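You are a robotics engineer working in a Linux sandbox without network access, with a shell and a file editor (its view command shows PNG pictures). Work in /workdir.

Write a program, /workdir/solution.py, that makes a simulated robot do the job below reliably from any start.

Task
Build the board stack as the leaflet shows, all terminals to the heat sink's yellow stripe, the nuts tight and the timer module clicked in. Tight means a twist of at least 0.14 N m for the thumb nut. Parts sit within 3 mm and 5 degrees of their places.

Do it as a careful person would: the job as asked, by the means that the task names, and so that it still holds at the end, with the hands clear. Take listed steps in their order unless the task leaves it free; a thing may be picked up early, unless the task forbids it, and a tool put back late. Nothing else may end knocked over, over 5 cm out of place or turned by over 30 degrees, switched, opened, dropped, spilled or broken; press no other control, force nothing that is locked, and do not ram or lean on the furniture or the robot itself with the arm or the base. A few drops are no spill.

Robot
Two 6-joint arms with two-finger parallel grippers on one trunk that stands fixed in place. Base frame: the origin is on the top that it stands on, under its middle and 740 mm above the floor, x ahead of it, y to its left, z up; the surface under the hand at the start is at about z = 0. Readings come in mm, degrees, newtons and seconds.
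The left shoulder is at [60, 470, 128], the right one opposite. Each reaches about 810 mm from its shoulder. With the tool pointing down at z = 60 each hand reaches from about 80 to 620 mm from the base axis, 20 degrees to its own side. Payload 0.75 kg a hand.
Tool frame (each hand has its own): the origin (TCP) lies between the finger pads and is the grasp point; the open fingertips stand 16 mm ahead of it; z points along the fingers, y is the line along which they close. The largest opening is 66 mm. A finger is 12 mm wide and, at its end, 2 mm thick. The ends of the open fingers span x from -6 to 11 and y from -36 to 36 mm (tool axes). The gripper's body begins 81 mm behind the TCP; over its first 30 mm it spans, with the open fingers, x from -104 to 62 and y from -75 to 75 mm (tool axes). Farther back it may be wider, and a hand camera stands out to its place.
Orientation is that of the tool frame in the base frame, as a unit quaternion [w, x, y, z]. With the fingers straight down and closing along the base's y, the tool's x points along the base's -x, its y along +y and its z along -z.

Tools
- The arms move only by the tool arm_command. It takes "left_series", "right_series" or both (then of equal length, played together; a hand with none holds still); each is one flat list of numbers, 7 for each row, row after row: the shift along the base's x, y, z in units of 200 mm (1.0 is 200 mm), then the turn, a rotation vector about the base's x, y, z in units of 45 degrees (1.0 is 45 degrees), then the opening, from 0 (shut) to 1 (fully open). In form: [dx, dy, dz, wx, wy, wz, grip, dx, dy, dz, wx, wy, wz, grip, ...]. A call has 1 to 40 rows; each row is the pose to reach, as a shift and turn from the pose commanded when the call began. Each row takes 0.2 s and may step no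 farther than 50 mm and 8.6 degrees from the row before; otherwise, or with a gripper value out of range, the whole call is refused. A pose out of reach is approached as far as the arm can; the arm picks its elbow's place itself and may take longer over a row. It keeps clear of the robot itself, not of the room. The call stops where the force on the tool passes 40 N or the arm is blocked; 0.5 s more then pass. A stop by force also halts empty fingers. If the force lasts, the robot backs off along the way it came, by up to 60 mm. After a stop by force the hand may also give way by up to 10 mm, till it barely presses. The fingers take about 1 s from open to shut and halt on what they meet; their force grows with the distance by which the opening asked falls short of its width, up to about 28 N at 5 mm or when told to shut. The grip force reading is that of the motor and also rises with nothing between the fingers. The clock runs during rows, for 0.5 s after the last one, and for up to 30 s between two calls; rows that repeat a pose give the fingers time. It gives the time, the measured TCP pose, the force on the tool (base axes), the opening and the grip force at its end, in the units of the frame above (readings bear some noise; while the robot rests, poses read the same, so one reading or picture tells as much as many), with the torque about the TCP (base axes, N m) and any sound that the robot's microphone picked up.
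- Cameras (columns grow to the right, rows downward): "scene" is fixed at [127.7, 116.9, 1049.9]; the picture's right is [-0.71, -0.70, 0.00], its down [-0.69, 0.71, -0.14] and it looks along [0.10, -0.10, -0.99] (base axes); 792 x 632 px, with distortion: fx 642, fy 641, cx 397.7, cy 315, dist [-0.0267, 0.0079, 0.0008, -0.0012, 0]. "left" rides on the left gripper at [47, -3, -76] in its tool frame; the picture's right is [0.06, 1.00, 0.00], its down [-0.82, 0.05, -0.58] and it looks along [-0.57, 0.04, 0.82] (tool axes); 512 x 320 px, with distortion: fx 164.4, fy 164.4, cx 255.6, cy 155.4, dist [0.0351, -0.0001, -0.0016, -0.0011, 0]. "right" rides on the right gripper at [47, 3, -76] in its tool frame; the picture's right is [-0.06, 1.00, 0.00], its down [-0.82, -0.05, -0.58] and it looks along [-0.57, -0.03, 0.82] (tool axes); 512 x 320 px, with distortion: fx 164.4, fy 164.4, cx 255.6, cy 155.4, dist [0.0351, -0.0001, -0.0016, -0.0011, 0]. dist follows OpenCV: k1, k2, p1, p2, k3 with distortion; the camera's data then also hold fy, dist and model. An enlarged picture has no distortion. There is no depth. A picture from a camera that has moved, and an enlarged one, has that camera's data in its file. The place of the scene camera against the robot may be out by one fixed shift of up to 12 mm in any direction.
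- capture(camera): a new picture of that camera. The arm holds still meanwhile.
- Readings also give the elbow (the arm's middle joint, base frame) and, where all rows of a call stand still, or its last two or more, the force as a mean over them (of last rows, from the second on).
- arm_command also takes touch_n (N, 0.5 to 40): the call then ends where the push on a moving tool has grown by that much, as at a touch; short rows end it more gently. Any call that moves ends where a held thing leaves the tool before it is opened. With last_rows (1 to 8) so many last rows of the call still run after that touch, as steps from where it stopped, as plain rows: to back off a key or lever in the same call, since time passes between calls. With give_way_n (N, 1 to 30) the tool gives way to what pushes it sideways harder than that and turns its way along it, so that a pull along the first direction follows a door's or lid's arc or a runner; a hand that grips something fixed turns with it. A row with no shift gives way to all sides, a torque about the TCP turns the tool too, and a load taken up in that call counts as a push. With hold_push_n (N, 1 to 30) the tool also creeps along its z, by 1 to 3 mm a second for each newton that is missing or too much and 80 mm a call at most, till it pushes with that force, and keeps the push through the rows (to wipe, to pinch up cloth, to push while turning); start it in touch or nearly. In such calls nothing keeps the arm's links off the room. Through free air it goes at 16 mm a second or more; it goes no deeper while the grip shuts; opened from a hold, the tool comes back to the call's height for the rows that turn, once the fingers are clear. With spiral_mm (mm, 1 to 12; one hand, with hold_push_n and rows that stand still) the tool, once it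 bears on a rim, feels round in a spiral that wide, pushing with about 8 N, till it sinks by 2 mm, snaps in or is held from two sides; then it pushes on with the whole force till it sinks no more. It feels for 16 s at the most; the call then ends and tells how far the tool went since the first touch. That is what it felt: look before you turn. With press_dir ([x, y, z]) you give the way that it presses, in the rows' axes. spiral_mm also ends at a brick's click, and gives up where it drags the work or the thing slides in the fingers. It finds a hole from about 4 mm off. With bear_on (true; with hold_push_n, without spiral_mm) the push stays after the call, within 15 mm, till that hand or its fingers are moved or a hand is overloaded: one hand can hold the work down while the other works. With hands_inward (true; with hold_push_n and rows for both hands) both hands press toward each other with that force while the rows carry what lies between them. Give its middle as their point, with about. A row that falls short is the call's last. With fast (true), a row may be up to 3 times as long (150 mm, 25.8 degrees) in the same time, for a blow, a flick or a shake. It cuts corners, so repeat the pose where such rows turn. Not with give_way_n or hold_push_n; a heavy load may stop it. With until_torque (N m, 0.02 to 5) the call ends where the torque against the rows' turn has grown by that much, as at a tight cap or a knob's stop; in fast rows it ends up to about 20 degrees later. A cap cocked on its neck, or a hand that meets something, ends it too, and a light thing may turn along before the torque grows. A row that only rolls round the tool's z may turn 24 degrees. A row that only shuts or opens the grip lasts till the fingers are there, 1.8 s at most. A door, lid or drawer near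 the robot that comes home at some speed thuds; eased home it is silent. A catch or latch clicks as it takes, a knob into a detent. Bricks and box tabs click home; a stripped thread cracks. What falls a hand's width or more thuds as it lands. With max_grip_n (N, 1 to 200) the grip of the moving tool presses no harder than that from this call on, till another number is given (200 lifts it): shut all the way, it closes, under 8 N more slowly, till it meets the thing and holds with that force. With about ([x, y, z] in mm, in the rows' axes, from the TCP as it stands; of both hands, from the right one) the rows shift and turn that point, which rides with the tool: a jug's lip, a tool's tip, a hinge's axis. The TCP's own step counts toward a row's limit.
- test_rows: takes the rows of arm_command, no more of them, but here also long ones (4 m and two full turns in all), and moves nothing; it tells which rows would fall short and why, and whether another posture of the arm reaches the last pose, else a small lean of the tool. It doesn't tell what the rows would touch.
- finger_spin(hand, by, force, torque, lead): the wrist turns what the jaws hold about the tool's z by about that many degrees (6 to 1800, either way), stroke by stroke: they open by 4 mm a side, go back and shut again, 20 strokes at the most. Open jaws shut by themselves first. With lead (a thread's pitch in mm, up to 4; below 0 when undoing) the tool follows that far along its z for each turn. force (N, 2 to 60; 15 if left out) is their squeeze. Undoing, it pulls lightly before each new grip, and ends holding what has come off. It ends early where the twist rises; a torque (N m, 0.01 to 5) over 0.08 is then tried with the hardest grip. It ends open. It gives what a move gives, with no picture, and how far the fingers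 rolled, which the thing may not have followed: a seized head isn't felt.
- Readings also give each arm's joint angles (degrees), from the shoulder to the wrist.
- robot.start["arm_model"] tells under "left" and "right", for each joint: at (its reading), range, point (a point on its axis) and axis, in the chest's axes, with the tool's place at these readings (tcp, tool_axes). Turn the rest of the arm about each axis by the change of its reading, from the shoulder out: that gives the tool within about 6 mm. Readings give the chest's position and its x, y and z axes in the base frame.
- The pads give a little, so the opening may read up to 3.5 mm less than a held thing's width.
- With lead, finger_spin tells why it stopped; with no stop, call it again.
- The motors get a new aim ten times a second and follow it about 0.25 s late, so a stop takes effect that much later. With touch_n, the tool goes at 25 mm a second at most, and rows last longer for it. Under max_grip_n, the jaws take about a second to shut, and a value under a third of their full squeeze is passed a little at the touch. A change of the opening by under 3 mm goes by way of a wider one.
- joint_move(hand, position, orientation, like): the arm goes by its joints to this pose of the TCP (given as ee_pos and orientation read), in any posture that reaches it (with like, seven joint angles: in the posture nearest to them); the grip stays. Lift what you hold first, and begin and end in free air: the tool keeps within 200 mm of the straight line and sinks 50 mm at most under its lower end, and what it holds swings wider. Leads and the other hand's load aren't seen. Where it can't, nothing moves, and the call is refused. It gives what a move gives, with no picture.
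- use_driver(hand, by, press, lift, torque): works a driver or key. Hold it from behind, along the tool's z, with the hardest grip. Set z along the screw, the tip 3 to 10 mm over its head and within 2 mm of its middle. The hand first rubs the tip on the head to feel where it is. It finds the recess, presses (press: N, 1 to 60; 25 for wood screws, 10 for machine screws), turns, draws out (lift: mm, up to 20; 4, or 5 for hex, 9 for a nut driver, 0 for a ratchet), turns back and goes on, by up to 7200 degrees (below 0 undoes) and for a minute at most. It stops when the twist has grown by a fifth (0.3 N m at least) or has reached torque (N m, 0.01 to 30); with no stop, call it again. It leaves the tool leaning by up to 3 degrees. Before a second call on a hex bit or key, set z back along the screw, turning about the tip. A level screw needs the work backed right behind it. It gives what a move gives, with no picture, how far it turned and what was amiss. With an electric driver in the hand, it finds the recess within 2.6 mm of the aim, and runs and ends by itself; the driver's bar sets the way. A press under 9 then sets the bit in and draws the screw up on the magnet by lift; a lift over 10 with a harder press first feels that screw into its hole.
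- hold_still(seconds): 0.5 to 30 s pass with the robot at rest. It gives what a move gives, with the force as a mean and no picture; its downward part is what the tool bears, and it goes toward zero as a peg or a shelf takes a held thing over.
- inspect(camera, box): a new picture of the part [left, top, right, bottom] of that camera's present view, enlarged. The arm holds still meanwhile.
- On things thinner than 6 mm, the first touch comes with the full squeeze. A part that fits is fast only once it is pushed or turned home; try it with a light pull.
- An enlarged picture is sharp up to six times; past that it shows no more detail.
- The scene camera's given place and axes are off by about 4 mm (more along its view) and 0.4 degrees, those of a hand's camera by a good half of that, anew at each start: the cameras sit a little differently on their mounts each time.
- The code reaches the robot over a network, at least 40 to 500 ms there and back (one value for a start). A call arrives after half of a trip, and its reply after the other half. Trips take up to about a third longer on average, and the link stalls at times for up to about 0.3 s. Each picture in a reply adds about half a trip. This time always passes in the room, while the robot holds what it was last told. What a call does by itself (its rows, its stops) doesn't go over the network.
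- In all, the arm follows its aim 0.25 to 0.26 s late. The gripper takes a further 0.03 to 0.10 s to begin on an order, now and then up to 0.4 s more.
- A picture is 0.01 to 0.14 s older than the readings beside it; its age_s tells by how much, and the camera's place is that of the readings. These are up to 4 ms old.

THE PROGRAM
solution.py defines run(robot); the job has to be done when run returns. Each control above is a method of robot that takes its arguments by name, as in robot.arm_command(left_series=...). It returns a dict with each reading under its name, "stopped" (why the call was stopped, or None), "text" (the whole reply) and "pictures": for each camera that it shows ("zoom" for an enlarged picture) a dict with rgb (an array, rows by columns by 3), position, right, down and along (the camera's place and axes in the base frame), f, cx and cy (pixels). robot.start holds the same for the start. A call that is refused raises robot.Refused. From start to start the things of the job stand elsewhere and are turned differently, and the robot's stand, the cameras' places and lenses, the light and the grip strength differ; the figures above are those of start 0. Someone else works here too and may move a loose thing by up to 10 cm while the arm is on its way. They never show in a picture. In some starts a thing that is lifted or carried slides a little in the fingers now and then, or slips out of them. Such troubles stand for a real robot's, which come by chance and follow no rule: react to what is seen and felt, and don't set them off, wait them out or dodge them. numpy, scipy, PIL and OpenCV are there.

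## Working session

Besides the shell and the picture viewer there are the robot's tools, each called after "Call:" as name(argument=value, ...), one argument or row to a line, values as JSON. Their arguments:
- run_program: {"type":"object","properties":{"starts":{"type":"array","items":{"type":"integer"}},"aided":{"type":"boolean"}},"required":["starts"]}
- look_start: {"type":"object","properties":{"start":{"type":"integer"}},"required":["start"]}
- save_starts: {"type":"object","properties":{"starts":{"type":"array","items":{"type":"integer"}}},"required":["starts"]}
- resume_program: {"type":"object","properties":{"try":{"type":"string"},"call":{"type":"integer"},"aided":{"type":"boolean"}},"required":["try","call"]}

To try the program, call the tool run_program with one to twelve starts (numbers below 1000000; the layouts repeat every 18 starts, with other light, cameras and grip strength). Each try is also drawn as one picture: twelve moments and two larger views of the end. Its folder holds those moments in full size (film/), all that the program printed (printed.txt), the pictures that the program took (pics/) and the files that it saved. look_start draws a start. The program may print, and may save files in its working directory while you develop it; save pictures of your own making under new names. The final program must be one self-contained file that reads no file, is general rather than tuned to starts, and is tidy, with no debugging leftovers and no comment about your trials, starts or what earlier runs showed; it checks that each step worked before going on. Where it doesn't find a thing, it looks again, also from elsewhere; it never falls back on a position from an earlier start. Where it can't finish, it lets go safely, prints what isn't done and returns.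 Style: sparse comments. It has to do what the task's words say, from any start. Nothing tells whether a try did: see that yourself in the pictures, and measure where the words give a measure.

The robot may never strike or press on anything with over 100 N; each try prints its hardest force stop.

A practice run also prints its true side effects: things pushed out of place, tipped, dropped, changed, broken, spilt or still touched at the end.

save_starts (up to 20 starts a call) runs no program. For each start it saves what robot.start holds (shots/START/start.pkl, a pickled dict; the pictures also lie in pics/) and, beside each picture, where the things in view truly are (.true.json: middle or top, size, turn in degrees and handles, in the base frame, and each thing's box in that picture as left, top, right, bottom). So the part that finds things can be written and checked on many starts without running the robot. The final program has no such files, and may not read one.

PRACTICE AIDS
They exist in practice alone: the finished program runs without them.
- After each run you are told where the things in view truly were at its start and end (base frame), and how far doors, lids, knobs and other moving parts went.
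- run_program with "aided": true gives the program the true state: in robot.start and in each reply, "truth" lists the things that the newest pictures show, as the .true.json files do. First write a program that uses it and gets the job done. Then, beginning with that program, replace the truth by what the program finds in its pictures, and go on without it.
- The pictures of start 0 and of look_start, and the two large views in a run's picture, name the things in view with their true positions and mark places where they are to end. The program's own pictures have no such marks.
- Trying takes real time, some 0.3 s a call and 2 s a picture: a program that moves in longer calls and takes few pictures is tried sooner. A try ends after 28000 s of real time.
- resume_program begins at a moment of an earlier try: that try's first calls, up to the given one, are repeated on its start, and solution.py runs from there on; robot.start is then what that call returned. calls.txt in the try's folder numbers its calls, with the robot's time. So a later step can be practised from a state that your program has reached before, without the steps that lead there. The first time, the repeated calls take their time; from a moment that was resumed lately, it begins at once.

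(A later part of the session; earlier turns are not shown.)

```bash
cd /workdir && cat src/50_world.py src/35_spot.py
```

```text
# ---------------------------------------------------------------- the workplace

class World:
    """What is known of the table: the fixed things, the stack so far and the loose parts."""

    def __init__(self, sink, shoulders):
        self.sink, self.stack, self.leaflet = sink, Shape(), None
        self.stands = Shape()
        self.stands.cylinder(0, 0, 0, 75, 57)
        self.stands.cylinder(-10, 0, 75, 600, 45)
        for x, y, _ in shoulders:
            self.stands.cylinder(x, y, 0, 22, 100)
            self.stands.cylinder(x, y, 22, 200, 66)
        self.parts, self.mistakes = [], []
        self.bare = np.zeros(len(TABLE), bool)

    def fixed(self):
        """Shapes with their poses and the distance to keep from them."""
        return [(SINK, self.sink, 2), (self.stack, self.sink, 2), (LEAFLET, self.leaflet, 14),
                (self.stands, pose(), 10), (WALL, self.sink, 25)]

    def possible(self, view, X):
        """Whether something seen at these points can be a loose part."""
        hidden = [shape.hides(apply(inv(T), X), apply(inv(T), view.T[:3, 3]), 0) for shape, T, _ in self.fixed()]
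        on_bench = (np.abs(apply(inv(self.sink), X)[:, :2]) + 25 < BENCH_HALF).all(1)
        back, aside, _ = apply(inv(self.leaflet), X).T
        return on_bench & ~np.any(hidden, 0) & ((back < 0) | (np.abs(aside) > 212 + back / 5))

    def take_in(self, colours):
        """Brings the loose parts up to date with a view; gives those that it shows."""
        view, shown = colours.view, []
        bare = colours.share(colours.bare, TABLE)
        self.bare = np.where(np.isnan(bare), self.bare, bare == 1)
        for new in colours.parts(lambda X: self.possible(view, X)):
            same = [p for p in self.parts if p.kind is new.kind and p not in shown]
            apart = [norm(view.at_height(view.project(new.p), p.p[2]) - p.p) for p in same]
            if same and min(apart) < (45 if new.kind.is_board else 18):
                old = same[np.argmin(apart)]
                if not old.fitted or min(apart) > (16 if new.kind.is_board else 6):
                    old.T, old.fitted = new.T, False
                new = old
            elif not any(p.kind.radius > new.kind.radius + 3 and p.hides(new.p, view) for p in self.parts):
                self.parts.append(new)
            else:
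                continue
            shown.append(new)
        return shown

    def doubt(self, part):
        wrong = sum(kind is part.kind and norm((p - part.p)[:2]) < 15 for kind, p in self.mistakes)
        return 8 * part.failures + (0 if part.fitted else 1 + 20 * wrong)

    def gaps(self, balls, but=None):
        """How far the balls are from each thing nearby, with the distance wanted."""
        near = [p for p in self.parts if p is not but
                and (norm(balls[:, :3] - p.p, axis=1) - balls[:, 3]).min() < p.kind.radius + 20]
        things = self.fixed() + [(p.kind.shape, p.T, 5) for p in near]
        gaps = [((shape.depth(apply(inv(T), balls[:, :3])) - balls[:, 3]).min(), wanted) for shape, T, wanted in things]
        bulky = balls[:, 3] > 12
        return np.array(gaps + [((balls[bulky, 2] - balls[bulky, 3]).min(), 22)])

    def crowding(self, T, gap, but=None):
        """A cost for the gripper being near other things."""
        balls = gripper_balls(round(gap))
        have, wanted = self.gaps(np.c_[apply(T, balls[:, :3]), balls[:, 3]], but).T
        return (6 * np.clip(1 - have / wanted, 0, 1) ** 2 + 6 * np.maximum(-have, 0)).sum()

    def route(self, arm, goal, opening):
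        """Joint angles along an arc to goal that keeps clear of everything known."""
        balls = gripper_balls(round(max(arm.gap, opening)))
        if arm.held:
            balls = np.vstack([balls, np.c_[apply(arm.held.T, arm.held.kind.hull), np.zeros(len(arm.held.kind.hull))]])

        def room(T):
            X = apply(T, balls[:, :3])
            return min(self.gaps(np.c_[X, balls[:, 3]])[:, 0].min(), X[:, 2].min() - 30)

        start, q = arm.T, arm.model.angles(goal)
        distance = norm(goal[:3, 3] - start[:3, 3])
        length = max(distance, 230 * np.abs(q - arm.q).max())
        s = np.linspace(0, 1, int(length / 22) + 4)
        turns = [arm.model.tool(arm.q + k * (q - arm.q))[:3, :3] for k in s]
        needed = np.minimum(22, np.minimum(room(start) + 0.3 * distance * s, room(goal) + 0.3 * distance * (1 - s)) - 2)
        line = start[:3, 3] + np.outer(s, goal[:3, 3] - start[:3, 3])
        inward = unit((arm.chain.shoulder - line) * (1, 1, 0))
        best = -np.inf, None
        bulges = itertools.product((0, 30, 60, 100, 150), (0, 40, 100, 180), (0, 50, 110))
        for rise, pull, ahead in sorted(bulges, key=norm):
            X = line + (rise * EZ + pull * inward + ahead * EX) * np.sqrt(4 * s * (1 - s))[:, None]
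            path = [pose(p, R) for p, R in zip(X, turns)]
            qs = np.array([arm.model.angles(T) for T in path])
            if np.abs(np.diff(qs, axis=0)).max() > 0.8 or qs[1:, 2].min() < 0.3 or qs[:, 2].max() > arm.chain.limits[2, 1]:
                continue
            spare = min(room(T) - least for T, least in zip(path, needed))
            if spare > best[0]:
                best = spare, qs
            if spare >= 0:
                break
        if best[0] < -14:
            raise Trouble("there is no free way for the arm")
        return best[1]

    def free_spots(self, reach):
        """Places on the table with nothing within reach mm."""
        columns = len(np.unique(TABLE[:, 0]))
        bare = cv2.medianBlur(self.bare.reshape(-1, columns).astype(np.uint8), 3)
        clear = cv2.distanceTransform(np.pad(bare, 1), cv2.DIST_L2, 3)[1:-1, 1:-1] * CELL > reach
        X = TABLE.reshape(-1, columns, 3)[::4, ::4][clear[::4, ::4]]
        for shape, T in [f[:2] for f in self.fixed()] + [(p.kind.shape, p.T) for p in self.parts]:
            X = X[shape.depth(apply(inv(T), X)) > reach]
        return X[X[:, 0] > 20]


def grasp(kind, T, spin, lean):
    """The tool's pose on a part at T: spun about the part's axis, leaning about the line of closing."""
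    R = T[:3, :3] @ turn(EZ, spin) @ turn(EY, lean) @ DOWN
    pads = np.array([1.2 if kind is NUT and lean == 0 else 2.5, 0, FINGERTIP[2] - 5])
    point = kind.grip * (1, 1, np.cos(np.radians(lean))) if kind is SPACER else kind.grip
    point = point + kind.is_board * 0.06 * abs(lean) * EZ
    tool = pose(apply(T, point) - R @ pads, R)
    floor = apply(T, kind.hull)[:, 2].min() + 2
    return shifted(tool, EZ * max(floor - apply(tool, around(FINGERTIP, (5, 0, 0)))[:, 2].min(), 0))


def equivalent_poses(kind, T):
    """The poses that a part at T cannot be told from; a round part lying down gets a level y axis."""
    if kind.is_round and abs(T[2, 2]) < 0.8:
        y = unit(np.cross(EZ, T[:3, 2]))
        T = pose(T[:3, 3], np.c_[np.cross(y, T[:3, 2]), y, T[:3, 2]])
    return [T, T @ pose(R=turn(EY, 180))] if kind is SPACER else [T]


class Move:
    """A way to carry a part: the arm and its tool's pose at either end."""

    def __init__(self, cost=np.inf, arm=None, pick=None, put=None, width=0):
        self.cost, self.arm, self.pick, self.put, self.width = cost, arm, pick, put, width
        self.stopover = False


class Planner:
    def __init__(self, world, arms):
        self.world, self.arms = world, arms

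    def holds(self, arm, kind, T, lean, rise, but=None):
        """For each spin with which the arm can hold a part at T and lift it by rise: cost, spin, tool pose."""
        found = []
        for spin in kind.spins:
            tool = grasp(kind, T, spin, lean)
            if tool[2, 2] < -0.4 and abs(tool[2, 1]) < (0.2 if kind.is_round else 0.5):
                high = shifted(tool, rise * EZ)
                found.append((max(arm.strain(tool), arm.strain(high)), spin, tool, high))
        gap = min(kind.widths[1] + kind.room, FULL_OPENING)
        return [(cost + self.world.crowding(tool, gap, but) + self.world.crowding(high, gap, but) / 2, spin, tool)
                for cost, spin, tool, high in found if cost < np.inf]

    def direct(self, part, T, goal, clutter=lambda tool, gap: 0):
        """The best way to bring the part from T to goal in one grasp."""
        kind, best = part.kind, Move()
        on_stack = goal[2, 3] > SINK_TOP
        rise = max(STUD_TOP + kind.foot - goal[2, 3], 6) + 8 if on_stack else 20
        tilts = [angle(P[:3, 2], EZ) for P in (T, goal)]
        middle = 45 * round(sum(min(t, 180 - t) if kind is SPACER else t for t in tilts) / 90)
        leans = [middle + d for d in ((0, 10, -10, 20, -20) if middle else (0, 10, 20, 30))]
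        if kind is NUT and on_stack:
            leans = [0]
        for lean, sign, arm in itertools.product(leans, (1, -1), self.arms):
            base = ((lean - middle) / 16) ** 2
            if base + 1 >= best.cost or (lean, sign) == (0, -1):
                continue
            picks = [hold for P in equivalent_poses(kind, T) for hold in self.holds(arm, kind, P, sign * lean, 30, part)]
            puts = self.holds(arm, kind, goal, sign * lean, rise, part) if picks else []
            rolls = [arm.model.angles(tool)[5] for _, _, tool in puts]
            for first, spin, pick in picks:
                width, roll = kind.width(turn(EZ, spin)[:, 1]), arm.model.angles(pick)[5]
                first += base + clutter(pick, width + kind.room) + 0.4 * abs(roll - arm.q[5])
                for (second, end_spin, put), end_roll in zip(puts, rolls):
                    cost = first + second + 0.3 * abs(end_roll - roll)
                    if cost < best.cost and (kind.is_round or spin == end_spin):
                        best = Move(cost, arm, pick, put, width)
        return best

    def stopovers(self, part, goal):
        """Poses on free spots of the table that bring the part nearer to its goal, or more upright."""
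        kind, spots = part.kind, self.world.free_spots(part.kind.radius + 24)
        shoulders = [min((arm.chain.shoulder for arm in self.arms), key=lambda s: norm(s - p)) for p in (part.p, goal[:3, 3])]
        giver, taker = (norm((spots - s)[:, :2], axis=1) for s in shoulders)
        cost = (np.maximum(giver - 480, 0) / 70) ** 2 + (np.maximum(np.abs(taker - 410) - 50, 0) / 40) ** 2
        for shape, T, _ in self.world.fixed():
            cost += (np.maximum(110 - shape.depth(apply(inv(T), spots + 20 * EZ)), 0) / 50) ** 2
        if part.T[2, 2] < -0.7 and kind is not SPACER:
            R, yaws = turn(EY, 90), range(0, 360, 30)
        else:
            R, yaws = np.eye(3), [0] if kind.is_round else range(0, 360, 45)
        for _ in range(3):
            if np.isfinite(cost).any():
                spot = spots[cost.argmin()]
                cost[norm(spots - spot, axis=1) < 70] = np.inf
                yield from (pose(spot - EZ * (kind.hull @ R[2]).min(), turn(EZ, yaw) @ R) for yaw in yaws)

    def best(self, part, goal, clutter):
        best = self.direct(part, part.T, goal, clutter)
        for stop in self.stopovers(part, goal) if best.cost > 16 else ():
            move = self.direct(part, part.T, stop, clutter)
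            if move.cost + 10 < best.cost:
                onward = goal if stop[2, 2] > 0.7 else pose((*stop[:2, 3], part.kind.foot))
                move.cost += 10 + self.direct(part, stop, onward).cost
                move.stopover = True
                best = min(best, move, key=lambda m: m.cost)
        if not best.arm:
            raise Trouble(f"the {part.kind.name} is out of reach")
        return best


# ---------------------------------------------------------------- finding things

def straightened(picture):
    K = np.array([[picture["f"], 0, picture["cx"]], [0, picture["f"], picture["cy"]], [0, 0, 1]])
    lens = K.copy()
    lens[1, 1] = picture.get("fy", picture["f"])
    dist = np.array(picture.get("dist", np.zeros(5)), float)
    return {**picture, "rgb": cv2.undistort(np.asarray(picture["rgb"]), lens, dist, None, K)}


def grid_points(xs, ys, z=0.0):
    return np.stack(np.meshgrid(xs, ys, [z]), -1).reshape(-1, 3).astype(float)


CELL = 4
TABLE = grid_points(np.arange(-140, 660, CELL), np.arange(-600, 600, CELL))


@functools.cache
def board_pattern(kind, yaw):
    """Kernels that weigh a plan view for the board's bare ends, terminals and fittings."""
    def kernel(*patches):
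        X = np.vstack([grid_points(np.arange(x - w, x + w + 1), np.arange(y - h, y + h + 1)) for x, y, w, h in patches])
        X = X @ turn(EZ, yaw).T
        return (np.histogram2d(X[:, 1], X[:, 0], [np.arange(-25.5, 26) * CELL] * 2)[0] / len(X)).astype(np.float32)

    rim = kernel((-84, 0, 5, 25), (84, 0, 5, 25), (0, 42, 60, 4), (0, -44, 60, 4))
    pattern = [(kind, kernel((-59, 0, 9, 24), (59, 0, 9, 24)) - rim), ("terminals", kernel((0, -20, 42, 5)) - rim)]
    return pattern + [(name, kernel(*[(x, 12, 9, 9) for x, f in zip(FITTINGS_X, kind.fittings) if f == name]) - rim)
                      for name in ("coil", "relay") if name in kind.fittings]


def table_colour(views):
    """The commonest light, greyish colour where the views meet the table."""
    X = grid_points(np.arange(40, 420, 6), np.arange(-420, 420, 6))
    rgb = np.vstack([v.rgb[tuple(v.project(X[v.shows(X)]).astype(int).T[::-1])] for v in views]) + 1.0
    hue = np.log(rgb[:, ::2] / rgb[:, 1:2])
    keep = (rgb[:, 1] > 0.6 * np.percentile(rgb[:, 1], 90)) & (np.abs(hue) < 0.35).all(1)
    rgb, hue = rgb[keep], hue[keep]
    centre = np.median(hue[hue[:, 0] <= np.percentile(hue[:, 0], 60)], 0)
    for _ in range(4):
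        near = norm(hue - centre, axis=1) < 0.05
        centre = hue[near].mean(0)
    return np.median(rgb[near], 0)


class Blob:
    """A patch of a mask: its middle at a given height, and its size (mm) across the view."""

    def __init__(self, view, pixels, z):
        self.pixels = pixels
        self.p = view.at_height(pixels.mean(0), z)
        ray = self.p - view.T[:3, 3]
        flat = (view.rays(pixels) * norm(ray) @ swing(EZ, unit(ray) + 1e-6))[:, :2]
        self.area = len(pixels) / view.scale(self.p) ** 2 * (unit(ray) @ view.T[:3, 2])
        self.width, self.length = np.sort(cv2.minAreaRect(flat.astype(np.float32))[1]) + 1 / view.scale(self.p)
        centre, (u, v), yaw = cv2.minAreaRect(view.at_height(pixels, z)[:, :2].astype(np.float32))
        self.footprint = pose([*centre, z], turn(EZ, yaw + 90 * (u < v)))
        self.span = max(u, v), min(u, v)
        self.whole = (pixels.min(0) > 0).all() and (pixels.max(0) < view.size - 1).all()


class Colours:
    """A view's colours against the table's: red and blue as log ratios to green, and lightness."""

    def __init__(self, view, table):
        self.view = view
        level = np.log((cv2.GaussianBlur(view.rgb.astype(np.float32), (0, 0), 0.6) / table + 0.04) / 1.04)
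        level = level.astype(np.float32)
        self.red, self.blue = level[..., 0] - level[..., 1], level[..., 2] - level[..., 1]
        self.light = level.max(2)
        self.grain = float(np.clip(view.scale(view.at_height(view.size / 2, 0)), 0.4, 12))
        red, blue, light = self.red, self.blue, self.light
        self.bare = (np.abs(red) < 0.05) & (np.abs(blue) < 0.1) & (light > -0.5)
        self.dark = (light < -0.55) & (np.hypot(red, blue) < 0.22)
        self.yellow = (blue < -0.55) & (red > 0.05) & (red < 0.42) & (light > -0.25)
        self.gleam = light - self.background(light)
        self.pale = (red - self.background(red) > 0.035) & (red < 0.17) & (np.abs(blue + 0.04) < 0.12) & (self.gleam > -0.15)

    def background(self, channel):
        size = (int(70 * self.grain) | 1,) * 2
        weight = self.bare.astype(np.float32)
        return cv2.blur(channel * weight, size) / (cv2.blur(weight, size) + 0.01)

    def share(self, mask, X):
        """Which of the points show the mask; nan where they are out of sight."""
        seen = self.view.shows(X)
        out = np.full(len(X), np.nan)
        out[seen] = mask[tuple(np.round(self.view.project(X[seen])).astype(int).T[::-1])]
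        return out

    def blobs(self, mask, z, close=0.0, least=20):
        mask = mask.astype(np.uint8)
        for operation, mm in ((cv2.MORPH_OPEN, 0.8), (cv2.MORPH_CLOSE, close)):
            k = int(mm * self.grain) | 1
            mask = cv2.morphologyEx(mask, operation, cv2.getStructuringElement(cv2.MORPH_ELLIPSE, (k, k)))
        count, labels, stats, _ = cv2.connectedComponentsWithStats(mask)
        return [Blob(self.view, np.argwhere(labels == i)[:, ::-1], z) for i in range(1, count)
                if stats[i, cv2.CC_STAT_AREA] > max(6, 0.3 * least * self.grain ** 2)]

    def stripes(self):
        return [b.footprint for b in self.blobs(self.yellow | (self.blue < -0.3) & (self.red > 0.05) & (self.light > -0.1), SINK_TOP, 7)
                if 60 < b.span[0] < 125 and b.span[1] < 20]

    def boards(self, possible):
        """Where each board's pattern of colours fits best, with how well it does."""
        red, blue, light = self.red, self.blue, self.light
        green = (red < -0.12) & (blue < -0.12) & (light > -1.2)
        masks = {TAN: ((red > 0.11) & (red < 0.36) & (blue < -0.1) & (blue > -0.55) & (light > -0.6), 8),
                 GREEN: (green, 8), BLUE: ((blue > 0.2) & (red < 0) & (light > -0.5), 10), "terminals": (green, 16),
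                 "coil": ((red > 0.16) & (light < -0.1), 19), "relay": ((red > 0.03) & (red < 0.2) & (blue < -0.05) & (light > -0.3), 21)}
        seen = TABLE[self.view.shows(TABLE + 10 * EZ)]
        if not len(seen):
            return []
        xs, ys = (np.arange(a - 20, b + 21, CELL) for a, b in zip(seen.min(0)[:2], seen.max(0)[:2]))
        X = grid_points(xs, ys)
        layers = {name: np.nan_to_num(self.share(mask, X + z * EZ)).reshape(len(ys), -1).astype(np.float32)
                  for name, (mask, z) in masks.items()}
        allowed, found = possible(X + 10 * EZ), []
        for kind in (TAN, GREEN, BLUE):
            if min(layers[kind].sum(), layers["terminals"].sum()) < 12:
                continue
            scores = []
            for yaw in range(0, 360, 10):
                ends, terminals, *fittings = (np.maximum(cv2.filter2D(layers[name], -1, kernel, borderType=0), 0)
                                              for name, kernel in board_pattern(kind, yaw))
                scores.append(((ends + 0.02) * terminals * np.mean(fittings, 0)).ravel() ** (1 / 3) * allowed)
            yaw, at = np.unravel_index(np.argmax(scores), np.shape(scores))
            found.append((scores[yaw][at], Part(kind, pose(X[at] + 9 * EZ, turn(EZ, 10 * yaw)))))
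        return sorted(found, key=lambda f: -f[0])

    def parts(self, possible):
        """Rough guesses at the parts in view, at places that possible(points) allows."""
        red, blue, light = self.red, self.blue, self.light
        found, covered = [], np.zeros(red.shape, np.uint8)
        for score, part in self.boards(possible):
            if score > 0.3 and all(norm(part.p - other.p) > 55 for other in found):
                found.append(part)
                hull = self.view.project(apply(part.T, part.kind.hull * (1.05, 1.1, 1)))
                cv2.fillConvexPoly(covered, cv2.convexHull(hull.astype(np.int32)), 1)
        brass = (blue < -0.36) & (red > 0.1) & (red < 0.45) & (light > -0.95)
        for kind, mask, area, length, width in ((TIMER, (red > 0.47) & (light > -0.45), (260, 1150), 48, 15),
                                                (NUT, brass, (130, 520), 31, 11),
                                                (SPACER, self.pale, (45, 430), 36, 7)):
            for b in self.blobs(mask, kind.foot + 2, 1.5, area[0]):
                u, v = b.pixels.T
                if not (area[0] < b.area < area[1] and b.length < length and b.width > width and b.whole):
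                    continue
                if covered[v, u].mean() > 0.6 or not possible(b.p[None])[0]:
                    continue
                if kind is SPACER and np.percentile(self.gleam[v, u], 90) < 0.1:
                    continue
                found.append(Part(kind, pose(b.p)))
                cv2.fillConvexPoly(covered, cv2.convexHull(b.pixels.astype(np.int32)), 1)
        return found


def fit_sink(view, guess, doubt):
    """The best fit of the heat sink within about doubt mm of the guess."""
    spread, fits = np.repeat((doubt, doubt / 6), 3), []
    for up, x, y, z in sorted(itertools.product((0, -1, 1), repeat=4), key=norm)[:int(1.6 * doubt)]:
        start = nudged(guess, np.array([0, 0, up / 4, x / 700, y / 700, z / 600]) * doubt)
        fit = Fit([view], SINK, guess, spread, 1 + doubt / 10, view.slide(SINK, start, 1.3 * doubt))
        fits.append(Fit([view], SINK, guess, 5 * spread, 1 + doubt / 30, fit.T))
        if fits[-1].share > 0.8:
            break
    return max(fits, key=lambda f: f.share)


def find_sink(colours):
    """The heat sink's pose, by the best fit to a yellow stripe in view, or None."""
    guesses = [stripe @ pose(R=turn(EZ, flip)) @ pose((0, 33.3, -SINK_TOP))
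               for stripe in colours.stripes() for flip in (0, 180)]
    fit = max((fit_sink(colours.view, guess, 15) for guess in guesses), key=lambda f: f.count, default=None)
    if fit and fit.share > 0.55:
        return pose(colours.view.at_height(colours.view.project(fit.T[:3, 3]), 0), turn(EZ, heading(fit.T[:3, 0])))
    return None


def find_leaflet(all_colours, sink):
    """The pose of the leaflet: where a sheet's outline best parts pale from not pale."""
    lean = turn(EY, LEAFLET_LEAN)
    along, up = np.linspace(-200, 200, 21), np.linspace(10, 110, 6)
    inside = np.array([(0, y, 9) for y in along] + [(0, s * 202, z) for z in up for s in (-1, 1)]) @ lean.T
    outside = inside + np.array([(-14, 0, -8)] * len(along) + [(0, s * 20, 0) for _ in up for s in (-1, 1)])
    sheets = [c.pale & (c.light > 0.05) for c in all_colours]

    def best(middle, reach, step, yaws):
        feet = middle + grid_points(*[np.arange(-reach, reach + 1, step)] * 2)
        scores = np.zeros((len(yaws), len(feet)))
        for (i, yaw), (c, sheet) in itertools.product(enumerate(yaws), zip(all_colours, sheets)):
            a, b = (c.share(sheet, (feet[:, None] + X @ turn(EZ, yaw).T).reshape(-1, 3)) for X in (inside, outside))
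            scores[i] += np.nan_to_num(a - b).reshape(len(feet), -1).sum(1)
        i, k = np.nonzero(scores >= scores.max() - 1)
        return feet[k].mean(0), yaws[i].mean()

    foot, yaw = best(sink[:3, 3] + 200 * EX, 130, 13, np.arange(-15, 16, 5))
    foot, yaw = best(foot, 12, 4, yaw + np.arange(-4, 5, 2))
    return pose(foot, turn(EZ, yaw) @ lean)


def resting_poses(kind, guess):
    """Groups of ways that a part may lie at a rough guess, the likely ones first."""
    def turned(R, z, yaws):
        return [pose((*guess[:2, 3], z), turn(EZ, yaw) @ R) for yaw in yaws]

    if kind.is_board:
        tilts = [(EZ, 0, 2), (EZ, 0, 16)] + [(a, s * d, 11) for a, d in ((EX, 17), (EY, 8), (EX + EY, 8), (EX - EY, 8))
                                             for s in (-1, 1)]
        return [[T for axis, tilt, z in tilts for T in turned(turn(axis, tilt), z, [heading(guess[:3, 0]) + yaw])]
                for yaw in (0, 7, -7, 180)]
    if kind is SPACER:
        return [turned(np.eye(3), 12, [0]) + turned(np.eye(3), 18, [0]), turned(turn(EY, 90), 6, range(0, 180, 20))]
    if kind is NUT:
        return [turned(np.eye(3), 9, [0]) + turned(turn(EY, 180), 9, [0]), turned(turn(EY, 90), 10, range(0, 360, 24))]
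    sides = ((EX, 90, 10.5), (EX, -90, 10.5), (EY, 90, 13), (EY, -90, 13), (EX, 180, 14))
    return [turned(np.eye(3), 14, range(0, 360, 20)),
            [T for axis, tilt, z in sides for T in turned(turn(axis, tilt), z, range(0, 360, 30))]]


def mark_shows(colours, T):
    """Whether the timer's yellow mark is where this pose puts it."""
    X = np.array([(x, -9, 14.2) for x in (-3, 0, 3)] + [(x, -11, z) for x in (-2, 2) for z in (-2, 4, 10)])
    eye = apply(inv(T), colours.view.T[:3, 3])
    X = X[(unit(eye - X) * ([EZ] * 3 + [-EY] * 6)).sum(1) > 0.25]
    seen = colours.share((colours.blue < -0.5) & (colours.red < 0.45), apply(T, X)) if len(X) else np.zeros(0)
    if np.isfinite(seen).any():
        return np.nanmean(seen) > 0.6
    return np.nansum(colours.share(colours.yellow, apply(T, TIMER.hull * 0.8))) < 2


def fit_part(colours, kind, guess):
    """The best fit of a resting part near a rough guess, or None."""
    view, best = colours.view, None
    spread, reach = ((15, 15, 10, 12, 12, 10), 5) if kind.is_board else ((8, 8, 4, 1, 1, 20), 2)
    for poses in resting_poses(kind, guess):
        for T in poses:
            T = pose(view.at_height(view.project(guess[:3, 3]), T[2, 3]), T[:3, :3])
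            fit = Fit([view], kind.shape, T, spread, reach, view.slide(kind.shape, T, 9))
            if fit.share > 0.4:
                fit = Fit([view], kind.shape, T, spread, reach / 2, fit.T)
            if (best is None or fit.share > best.share) and (kind is not TIMER or mark_shows(colours, fit.T)):
                best = fit
        if best and best.share > 0.72:
            break
    return best if best and best.share > 0.55 and best.count > 25 else None


def refit(view, kind, T, doubt, tilt=2.0):
    """The fit of a part that should be at T, within doubt mm and tilt degrees."""
    fits = [Fit([view], kind.shape, T, [doubt] * 3 + [tilt, tilt, 4], reach, start)
            for start in (T, view.slide(kind.shape, T, 1.5 * doubt)) for reach in (0.7, 2)]
    return max(fits, key=lambda f: f.share)
```

```bash
cd /workdir && sed -n 1,330p src/60_job.py
```

```text
# ---------------------------------------------------------------- the job

class Job:
    LOOKOUTS = ((330, 50, 330, 0, 10), (270, 95, 320, 0, 5), (300, 15, 330, 0, 15), (440, 62, 260, 0, 20),
                (400, 35, 260, 0, 20), (370, 80, 230, 0, 15))

    def __init__(self, robot):
        self.robot = robot
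        self.arms = [Arm(robot, hand) for hand in HANDS]
        self.world = self.planner = self.busy = None
        self.clicked = False

    # ------------------------------------------------------------ getting about

    def move(self, arm, goal, opening=None):
        opening = arm.opening if opening is None else opening
        qs = self.world.route(arm, goal, opening)
        steps = [offset(arm.chain.tool(a), arm.chain.tool(b)) for a, b in zip(qs[1:], qs)]
        s = np.cumsum([0] + [max(norm(x[:3]), 260 * norm(x[3:]), 0.01) for x in steps])
        at = s[-1] * (1 - np.cos(np.linspace(0, np.pi, int(s[-1] / (32 if arm.held else 60)) + 4)[1:])) / 2
        rows = arm.leading(np.array([np.interp(at, s, q) for q in qs.T]).T)
        if arm.play(rows, opening, fast=True):
            raise Trouble("the arm was stopped: " + arm.reply["stopped"])

    def park(self, arm):
        self.move(arm, self.lookout(arm, 250, 12, 210))

    def clear_away(self):
        if self.busy:
            self.park(self.busy)
        self.busy = None

    def travel(self, arm, goal, opening=None):
        """Moves the arm to goal, with the other one out of its way."""
        if self.busy is not arm:
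            self.clear_away()
        self.busy = arm
        self.move(arm, goal, opening)

    @staticmethod
    def raised(arm, by):
        return arm.within_reach(shifted(arm.T, by * EZ))

    @staticmethod
    def lookout(arm, radius, inward, z, roll=0, lean=0):
        """A tool pose at radius from the shoulder, swung from straight ahead towards the middle."""
        R = turn(EZ, -SIDE[arm.hand] * inward)
        return pose(arm.chain.shoulder * (1, 1, 0) + R @ (radius, 0, z), R @ turn(EY, -lean) @ turn(EZ, roll) @ DOWN)

    # ------------------------------------------------------------ looking

    def scene_colours(self, picture):
        view = View(picture, camera_pose(picture))
        return Colours(view, table_colour([view]))

    def prepare(self):
        pictures = {name: straightened(picture) for name, picture in self.robot.start["pictures"].items()}
        seen, first = [self.scene_colours(pictures["scene"])], [arm.q for arm in self.arms]
        for arm in self.arms:
            view = View(pictures[arm.hand], arm.T @ arm.mount, arm.blockers())
            arm.table = table_colour([view])
            seen.append(Colours(view, arm.table))
        sink = next((T for T in map(find_sink, seen) if T is not None), None)
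        if sink is None:
            raise Lost("the heat sink was not found")
        self.world = World(sink, [arm.chain.shoulder for arm in self.arms])
        self.world.leaflet = pose(sink[:3, 3] + 120 * EX, turn(EY, LEAFLET_LEAN))
        self.planner = Planner(self.world, self.arms)
        self.busy = self.arms[1]
        for arm in self.arms:
            if not arm.find_fingers():
                self.park(arm)
                arm.find_fingers()
            self.calibrate(arm)
        self.clear_away()
        seen = [self.scene_view()] + [Colours(View(pictures[arm.hand], T @ arm.mount, [(fingers_shape(FULL_OPENING), T, 1)]), arm.table)
                                      for arm, T in ((a, a.model.tool(q)) for a, q in zip(self.arms, first))]
        self.world.leaflet = find_leaflet(seen, sink)
        self.world.take_in(seen[0])

    def scene_view(self):
        """The scene camera's view, lined up with the heat sink."""
        colours, world = self.scene_colours(straightened(self.robot.capture(camera="scene")["pictures"]["scene"])), self.world
        view = colours.view
        fit = Fit([view], SINK, world.sink, (8, 8, 8, 0.3, 0.3, 0.3), 4, view.slide(SINK, world.sink, 16))
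        if fit.share > 0.5:
            view.T = shifted(view.T, world.sink[:3, 3] - fit.T[:3, 3])
        return colours

    def look_round(self, arm, p, reach):
        """Looks at the table within reach of p; gives the view's colours and the parts that it shows."""
        fixed = [(shape, T, 0.5) for shape, T, _ in self.world.fixed()[:2]]
        ring = [p + turn(EZ, a) @ (reach, 0, 0) for a in range(0, 360, 30)]
        colours = Colours(arm.look(ring, fixed), arm.table)
        return colours, self.world.take_in(colours)

    def search(self):
        """Looks over the table, from above and then from each lookout; pauses after each look."""
        self.clear_away()
        self.world.take_in(self.scene_view())
        yield
        for arm, place in itertools.product(self.arms, self.LOOKOUTS):
            try:
                self.travel(arm, self.lookout(arm, *place), FULL_OPENING)
            except Trouble:
                continue
            eye = (arm.T @ arm.mount)[:3, 3]
            for across in (-0.6, 0.6, 0):
                ray = arm.T[:3, :3] @ (-0.2, across, 1)
                self.look_round(arm, eye - ray * eye[2] / ray[2], 0.42 * eye[2])
            yield

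    def examine(self, arm, part, reach):
        """Fits the part's pose; where it has gone, gives the part of its kind that turned up nearby."""
        world, kind = self.world, part.kind
        colours, shown = self.look_round(arm, part.p, kind.radius + reach)
        fit = refit(colours.view, kind, part.T, 3, 2 if kind.is_board else 0.4) if part.fitted else None
        if not fit or fit.share < 0.75:
            other = fit_part(colours, kind, part.T)
            fit = other if not fit or other and other.share > fit.share + 0.08 else fit
        if fit and fit.share > (0.55 if part in shown else 0.7):
            part.T, part.fitted = fit.T, True
            world.parts = [p for p in world.parts if p is part or p.fitted
                           or kind.shape.depth(apply(inv(part.T), [p.p]))[0] > 5]
            return colours
        world.parts.remove(part)
        world.mistakes.append((kind, part.p))
        if part not in shown:
            self.move(arm, self.raised(arm, part.p[2] + 150 - arm.T[2, 3]), FULL_OPENING)
            self.look_round(arm, part.p, 130)
        raise Mistake(f"the {kind.name} was not where it was expected")

    def sight_sink(self, arm, doubt):
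        """Looks at the heat sink, which may seem doubt mm off, and learns from it where the hand is."""
        world = self.world
        arm.note(self.robot.hold_still(seconds=0.5))
        view = arm.look(apply(world.sink, np.vstack([around((0, 0, 0), (100 + doubt, 55 + doubt, 0)),
                                                     around((0, 0, STUD_TOP), (66 + doubt, 25 + doubt, 0))])),
                        [(world.stack, world.sink, 1.5)])
        fit = fit_sink(view, world.sink, doubt)
        if fit.share > 0.7 and fit.count > 60:
            arm.model.learn(arm.q, fit, world.sink)
            return True
        return False

    def calibrate(self, arm):
        side, centre, sightings = SIDE[arm.hand], self.world.sink[:3, 3], 0
        for eye, roll in 3 * (((-40, 90, 300), 0), ((-50, 30, 250), -100), ((-20, 60, 270), 70), ((-60, 270, 330), 0)):
            eye = centre + np.multiply(eye, (1, side, 1))
            R = turn(EZ, side * roll + heading(centre - arm.chain.shoulder) * (roll != 0)) @ DOWN
            R = rot(0.7 * rotvec(swing(R @ unit((-0.15, 0, 1)), unit(centre - eye)))) @ R
            self.travel(arm, arm.within_reach(pose(eye - R @ arm.mount[:3, 3], R)))
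            sightings += self.sight_sink(arm, (50, 24, 14, 12)[sightings])
            if sightings == 4:
                return
        raise Trouble("the heat sink was not made out from the hand")

    # ------------------------------------------------------------ picking up

    def choose(self, kind, goal):
        """The loose part of this kind that is handiest for the goal."""
        def cost(part):
            far = [[max(norm((p - arm.chain.shoulder)[:2]) - 470, 0) / 45 for p in (part.p, goal[:3, 3])]
                   for arm in self.arms]
            return self.world.doubt(part) + min(np.square(far).sum(1).min(), 14) + 6 * (part.T[2, 2] < 0.8)

        for _ in itertools.chain([None], self.search()):
            if any(p.kind is kind and self.world.doubt(p) - 8 * p.failures < 20 for p in self.world.parts):
                break
        parts = [p for p in self.world.parts if p.kind is kind]
        if not parts:
            raise Lost(f"no {kind.name} was found")
        return min(parts, key=cost)

    def plan(self, part, goal, colours=None):
        def clutter(tool, gap):
            if not colours:
                return 0
            tips = [(FINGERTIP[0] + x, side * (gap / 2 + y), FINGERTIP[2]) for x in (-6, 0, 6) for y in (-2, 3) for side in (-1, 1)]
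            X = apply(tool, tips)
            return np.nansum(colours.share(colours.dark, X) * np.clip((17 - X[:, 2]) / 8, 0, 1)) / 3

        return self.planner.best(part, goal, clutter)

    def pick_up(self, part, goal):
        """Takes the part with a hold that suits its goal, or else a stop on the way there."""
        kind, move = part.kind, self.plan(part, goal)
        for _ in range(3):
            arm = move.arm
            self.travel(arm, arm.within_reach(shifted(move.pick, (75 if kind.is_board else 55) * unit(EZ - move.pick[:3, 2]))), FULL_OPENING)
            colours = self.examine(arm, part, 38)
            move = self.plan(part, goal, colours)
            if move.arm is arm:
                break
        if move.cost > 90:
            raise Trouble(f"the {kind.name} cannot be reached")
        opening, T = min(move.width + kind.room, FULL_OPENING), part.T
        way = T[:3, 2] if kind.is_board else EZ
        arm = move.arm
        self.travel(arm, shifted(move.pick, 27 * way), opening)
        arm.settle(shifted(move.pick, 25 * way))
        self.examine(arm, part, 12)
        if norm(part.p - T[:3, 3]) > 8 or abs(part.T[:3, 2] @ T[:3, 2]) < 0.97:
            raise Mistake(f"the {kind.name} has moved")
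        pick = shifted(move.pick, part.p - T[:3, 3]) if kind.is_round else part.T @ inv(T) @ move.pick
        arm.descend(shifted(pick, way))
        for higher in (0, 1, 2.5):
            if arm.reach(shifted(pick, higher * way), (1.5, 2.5, 2.5) if kind is NUT else (2.2, 2.2, 2.5)) > 2:
                raise Trouble(f"the fingers did not get round the {kind.name}")
            arm.grip(0)
            if arm.gap < move.width + 2.5:
                break
            arm.grip(opening)
        if not -4.5 < arm.gap - move.width < 2.5:
            raise Trouble(f"the fingers missed the {kind.name}")
        self.world.parts.remove(part)
        part.home, part.T = part.T, inv(arm.T) @ part.T
        part.T[1, 3] -= apply(part.T, kind.grip)[1]
        arm.held = part
        arm.glide(self.raised(arm, 45))
        return move

    def check_hold(self, arm):
        """Measures how the part sits in the fingers."""
        part, kind = arm.held, arm.held.kind
        view = arm.look(apply(arm.T @ part.T, kind.hull * (1 + 7 / kind.radius)))
        view.blockers = [view.blockers[0], (SINK, self.world.sink, 0.5)]
        pivot, fits = pose(apply(part.T, kind.grip)), []
        for doubt, swings in ((3, (0, -4, 4)), (8, (0, -10, 10, -20, 20, -32, 32))):
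            fits += [refit(view, kind, arm.T @ pivot @ pose(R=turn(EY, a)) @ inv(pivot) @ part.T, doubt) for a in swings]
            fit = max(fits, key=lambda f: f.count * f.share * (1.05 if f is fits[0] else 1))
            if fit.share > 0.75:
                break
        if fit.share < 0.55:
            raise Trouble(f"the {kind.name} does not sit right in the fingers")
        part.T = inv(arm.T) @ fit.T

    def let_go(self, arm, room, height):
        arm.held = None
        arm.grip(min(arm.gap + room, FULL_OPENING))
        arm.glide(shifted(arm.T, (height - arm.T[2, 3]) * EZ), 20)

    def set_down(self, arm, rest):
        """Lays the held part down in the given pose, to take it anew."""
        part = arm.held
        self.travel(arm, arm.within_reach(shifted(rest, 30 * EZ) @ inv(part.T)))
        with contextlib.suppress(Trouble):
            self.check_hold(arm)
        arm.line_up(shifted(rest, 12 * EZ) @ inv(part.T), 2)
        arm.glide(shifted(rest, -EZ) @ inv(part.T), 4)
        part.T = arm.T @ part.T
        self.let_go(arm, 14, arm.T[2, 3] + 35)
        self.world.parts.append(part)

    @staticmethod
    def on_table(kind, T):
        """The pose in which a part rests on the table that is nearest to T."""
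        R = T[:3, :3]
        if kind.is_round and abs(R[2, 2]) < 0.7:
            R = swing(R[:, 2], unit(R[:, 2] * (1, 1, 0))) @ R
        else:
            up = R[:, np.abs(R[2]).argmax()]
            R = swing(up * np.sign(up[2]), EZ) @ R
        return pose((*T[:2, 3], -(kind.hull @ R[2]).min()), R)

    # ------------------------------------------------------------ building

    def pinpoint(self, arm, kind, goal):
        """The goal, corrected by a close look at the socket or at a stud."""
        if kind is TIMER:
            board = goal @ inv(TIMER_SEAT)
            fit = refit(arm.look(apply(board, BLUE.hull * 1.05), [(SINK, self.world.sink, 0)]), BLUE, board, 2)
            return fit.T @ TIMER_SEAT if fit.share > 0.6 else goal
        tips = apply(self.world.sink, [(x, y, STUD_TOP) for x, y in STUDS]) if kind.is_board else [(*goal[:2, 3], STUD_TOP)]
        view = arm.look(np.vstack([around(tip, 9) for tip in tips]))
        fits = [Fit([view], STUD_TIP, pose(tip), (2, 2, 0.1, 0.1, 0.1, 0.1), 0.5, view.slide(STUD_TIP, pose(tip), 3))
                for tip in tips]
        shifts = [fit.T[:3, 3] - tip for fit, tip in zip(fits, tips) if fit.share > 0.68 and fit.count > 30]
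        return shifted(goal, np.median(shifts, 0)) if shifts else goal

    def approaches(self, arm, tool, goal, entry):
        """Try after try, brings the held part to rest just over its way in, entry mm over its goal,
        and gives the tool's pose with the part at the goal."""
        part, kind = arm.held, arm.held.kind
        over = arm.within_reach(shifted(tool, (entry + (42 if kind is NUT else 32)) * EZ))
        self.travel(arm, over)
        for attempt, aside in enumerate((0, 0, EX, -EX, EY, -EY)):
            self.check_hold(arm)
            place = self.pinpoint(arm, kind, goal) if attempt or kind in (NUT, TIMER) else goal
            if kind.is_round:
                R = tool[:3, :3] @ part.T[:3, :3]
                place = pose(place[:3, 3], swing(R[:, 2] * np.sign(R[2, 2]), EZ) @ R)
            end = shifted(place, aside) @ inv(part.T)
            arm.line_up(shifted(end, (entry + 9) * EZ), 0.9 if kind is SPACER else 0.65)
            yield end
            arm.glide(over)
        raise Trouble(f"the {kind.name} would not go on")

    def stack_up(self, arm, tool, goal):
        part = arm.held
        entry = STUD_TOP + part.kind.foot - goal[2, 3]
        for end in self.approaches(arm, tool, goal, entry):
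            arm.glide(shifted(end, (entry - 7) * EZ), 4)
            if arm.T[2, 3] < end[2, 3] + entry - 3.5:
                arm.glide(shifted(end, EZ), 10, touch_n=12)
            for _ in range(2):
                if arm.T[2, 3] > end[2, 3] + 6:
                    arm.seek(6, 2.5)
            if arm.T[2, 3] < end[2, 3] + 6:
                if part.kind.is_board:
                    return
                self.check_hold(arm)
                if norm(offset(arm.T @ part.T, goal)[:3] * (1, 1, 0.2)) < 3.5:
                    return

    def start_nut(self, arm, tool, goal):
        """Sets the nut on its stud and turns it, bearing on it, till the thread draws it down."""
        part, q = arm.held, arm.model.angles(tool)
        q[5] = arm.chain.limits[5, 0] + np.radians(30)
        entry = STUD_TOP + NUT.foot - goal[2, 3]
        for end in self.approaches(arm, arm.model.tool(q), goal, entry):
            if not -2.5 < part.p[0] < 3.5 or angle(part.T[:3, 2], -EZ) > 6:
                raise Trouble("the thumb nut sits askew in the fingers")
            arm.glide(shifted(end, (entry - 3.5) * EZ), 4)
            before = arm.T[2, 3]
            arm.spin(300)
            if before + end[2, 3] + entry - 2 * arm.T[2, 3] > 2.2:
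                self.check_hold(arm)
                if norm(offset(arm.T @ part.T, goal)[:2]) < 4:
                    return
```

```bash
cd /workdir && sed -n 331,700p src/60_job.py; cat dev/exp1.py; ls src
```

```text
            arm.spin(-320)

    def tighten(self, goal):
        """Runs a started nut down with light strokes that keep off the board's fittings, then twists it tight."""
        sink = self.world.sink
        arm = min(self.arms, key=lambda a: norm(a.chain.shoulder - goal[:3, 3]))
        outward = sink[:3, 0] * np.sign(apply(inv(sink), goal[:3, 3])[0])
        R = np.c_[outward, np.cross(-EZ, outward), -EZ] @ turn(EZ, STROKE / 2)
        self.travel(arm, pose(goal[:3, 3] + 44 * EZ, R), LOOSE_GRIP + 8)
        nut = self.confirm(arm, NUT, goal, (6, 0))
        work = pose((*nut[:2, 3], goal[2, 3] + 17) - 1.7 * outward, R)
        arm.settle(shifted(work, 20 * EZ))
        arm.descend(work)
        arm.settle(work)
        turns, twist = (nut[2, 3] - goal[2, 3]) / PITCH, 0
        for count, grip in [(4, LIGHT_GRIP)] * int(turns - 0.7) + [(1, FIRM_GRIP)] * 14:
            if arm.miss(work, (2.2, 2.2, 3)) > 1:
                arm.grip(LOOSE_GRIP + 4)
                arm.reach(work, (1.3, 1.3, 2.2))
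            angles = np.linspace(0, -STROKE, 5)
            stopped = arm.roll(count * ([(a, LOOSE_GRIP) for a in angles] + [(a, grip) for a in angles[::-1]]), fast=True)
            if arm.gap < grip + 0.7:
                raise Trouble("the fingers lost the thumb nut")
            if stopped or arm.torque > (0.13 if grip == FIRM_GRIP else 0.1):
                twist = self.twist(arm, work)
                if twist > TIGHT:
                    break
        self.let_go(arm, 8, goal[2, 3] + 44)
        if self.confirm(arm, NUT, goal, (0, 3))[2, 3] > goal[2, 3] + 2.5 or twist <= TIGHT:
            raise Trouble("the thumb nut is not tight")

    @staticmethod
    def twist(arm, work):
        """Turns the nut with the firmest grip; gives the twist that it took, less the wrist's friction."""
        arm.grip(LOOSE_GRIP)
        arm.reach(work, (2.2, 2.2, 3))
        arm.spin(-STROKE / 2 - 18)
        arm.grip(0)
        readings = []
        for _ in range(6):
            arm.spin(6)
            readings.append(arm.torque)
        arm.roll([(a, LOOSE_GRIP) for a in (0, 0, 0, 14, STROKE / 2 - 18)])
        return np.mean(sorted(readings)[3:]) - 0.05

    def plug_in(self, arm, tool, goal):
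        for end in self.approaches(arm, tool, goal, 6):
            arm.sounds.clear()
            arm.glide(shifted(end, EZ), 3)
            arm.seek(20, 3)
            self.clicked = "snap" in str(arm.sounds) or "click" in str(arm.sounds)
            if self.clicked:
                return
            self.check_hold(arm)
            if norm(offset(arm.T @ arm.held.T, goal)[:3]) < 4.8:
                return

    def press_home(self, goal):
        """Presses on the timer with shut fingers, unless it has clicked already."""
        if self.clicked:
            return
        arm = self.busy
        tool = pose(apply(goal, TIMER.top * EZ), swing(arm.T[:3, 2], -EZ) @ arm.T[:3, :3]) @ pose(-FINGERTIP)
        self.travel(arm, shifted(tool, 25 * EZ), 8)
        arm.line_up(shifted(tool, 15 * EZ), 1.5)
        arm.sounds.clear()
        arm.glide(tool, 4)
        arm.roll([(0, 8)] * 15, hold_push_n=28)
        self.clicked = "snap" in str(arm.sounds) or "click" in str(arm.sounds)
        arm.glide(shifted(tool, 25 * EZ))
        arm.grip(40)
        if self.confirm(arm, TIMER, goal)[2, 3] > goal[2, 3] + 1 and not self.clicked:
            raise Trouble("the timer module has not clicked in")

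    def confirm(self, arm, kind, goal, rises=(0,)):
        """The pose of the part at its goal, or risen from it by so much."""
        world = self.world
        view = arm.look(apply(goal, kind.hull * (1 + 12 / kind.radius)), [(SINK, world.sink, 0), (world.stack, world.sink, -0.5)])
        fit = max((refit(view, kind, shifted(goal, rise * EZ), 2) for rise in rises), key=lambda f: f.share)
        if len(rises) > 1:
            fit = Fit([view], kind.shape, fit.T, (12, 12, 12, 2, 2, 4), 0.7)
        x, y, z = fit.T[:3, 3] - goal[:3, 3]
        if fit.share < (0.6 if kind.is_round else 0.5) or np.hypot(x, y) > 4.5 or not -5 < z < max(rises) + 4:
            raise Trouble(f"the {kind.name} is not in its place")
        return fit.T

    def in_place(self, move, kind, goal):
        """Looks whether the part sits at its goal, from where the hand is and then from higher up."""
        for height in (0, 50, 70):
            with contextlib.suppress(Trouble):
                if height:
                    self.travel(move.arm, move.arm.within_reach(shifted(move.put, (STUD_TOP + height - move.put[2, 3]) * EZ)),
                                FULL_OPENING)
                self.confirm(move.arm, kind, goal, {NUT: (6,), TIMER: (0, 3)}.get(kind, (0,)))
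                return True
        return False

    def fetch(self, kind, goal):
        """Gets a loose part of this kind to the goal."""
        part, move = self.choose(kind, goal), None
        try:
            for _ in range(4):
                move = self.pick_up(part, goal)
                if not move.stopover:
                    break
                self.set_down(move.arm, self.on_table(kind, move.put @ part.T))
            else:
                raise Trouble(f"the {kind.name} cannot be brought to its place")
            {NUT: self.start_nut, TIMER: self.plug_in}.get(kind, self.stack_up)(move.arm, move.put, goal)
            self.let_go(move.arm, 12, max(STUD_TOP, move.arm.T[2, 3]) + 34)
        except Slip:
            self.let_go(self.busy, FULL_OPENING, max(self.busy.T[2, 3], STUD_TOP + 34))
            if not move or norm((move.arm.T - move.put)[:2, 3]) > 10:
                raise
        except Trouble:
            part.failures += 1
            raise
        if not self.in_place(move, kind, goal):
            raise Slip(f"the {kind.name} is not in its place")

    def recover(self, trouble):
        """Frees the hand and lifts it; after a slip, looks where the part has gone."""
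        arm = self.busy
        if arm is None or isinstance(trouble, Mistake):
            return
        over_stack = SINK.depth(apply(inv(self.world.sink), [arm.T[:3, 3] * (1, 1, 0)]))[0] <= 0
        height = max(arm.T[2, 3] + 10, STUD_TOP + 45 if over_stack else 70)
        if arm.held:
            arm.glide(shifted(arm.T, (height - arm.T[2, 3]) * EZ))
            self.set_down(arm, arm.held.home)
        elif isinstance(trouble, Slip):
            below = arm.T[:3, 3] * (1, 1, 0)
            self.move(arm, self.raised(arm, 200 - arm.T[2, 3]), FULL_OPENING)
            arm.note(self.robot.hold_still(seconds=2))
            self.look_round(arm, below, 170)
        else:
            self.let_go(arm, 12, height)

    def persist(self, step, *arguments):
        """Does the step, and again after a trouble, a few times."""
        troubles, last = 0, None
        while True:
            try:
                if last:
                    self.recover(last)
                return step(*arguments)
            except Trouble as trouble:
                troubles, last = troubles + (0.25 if isinstance(trouble, Mistake) else 1), trouble
                if troubles > 5:
                    raise

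    def install(self, kind, at):
        goal = self.world.sink @ pose(at)
        self.persist(self.fetch, kind, goal)
        self.world.stack.include(kind.shape, at)
        if kind in (NUT, TIMER):
            self.persist(self.tighten if kind is NUT else self.press_home, goal)
        else:
            self.sight_sink(self.busy, 4)

    def withdraw(self, finished):
        """Lays down what is held and takes the hands away."""
        for _ in range(3):
            with contextlib.suppress(Trouble, self.robot.Refused):
                if not finished:
                    self.recover(None)
                return self.clear_away()


def steps():
    """The leaflet's steps: each part's kind and its place on the heat sink."""
    z = STANDOFF_TOP
    for board, small in ((TAN, SPACER), (GREEN, SPACER), (BLUE, NUT)):
        z += PCB
        yield board, (0, 0, z)
        for x, y in STUDS:
            yield small, (x, y, z + small.foot)
        z += SPACER_LENGTH * (small is SPACER)
    yield TIMER, (0, SOCKET_Y, z + TIMER_SEAT[2, 3])


def run(robot):
    job, todo = Job(robot), list(steps())
    try:
        job.prepare()
        while todo:
            job.install(*todo[0])
            del todo[0]
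    except (Trouble, Lost, robot.Refused) as reason:
        print(f"Stopped, as {reason}. Not done: {', '.join(kind.name for kind, _ in todo)}.")
    job.withdraw(not todo)
def run(robot):
    import traceback
    resumed = 'restore' in globals()
    job = restore(Spy(robot)) if resumed else Job(Spy(robot))
    todo = list(steps())[STEP if resumed else 0:][:globals().get('COUNT', 16)]
    try:
        try:
            if not resumed: job.prepare()
            while todo:
                job.install(*todo[0])
                del todo[0]
                if CLOCK[0] > 1800: raise Lost('dev time limit')
        except (Trouble, Lost) as e:
            say('FAILED', repr(e)); print('FAILED', repr(e), len(todo))
        job.withdraw(not todo)
    except Exception as e:
        say(traceback.format_exc()[-1200:])
        print(repr(e))
    finally:
        finish(job)
10_math.py
20_shape.py
25_parts.py
30_view.py
35_spot.py
40_kin.py
45_arm.py
50_world.py
60_job.py
```

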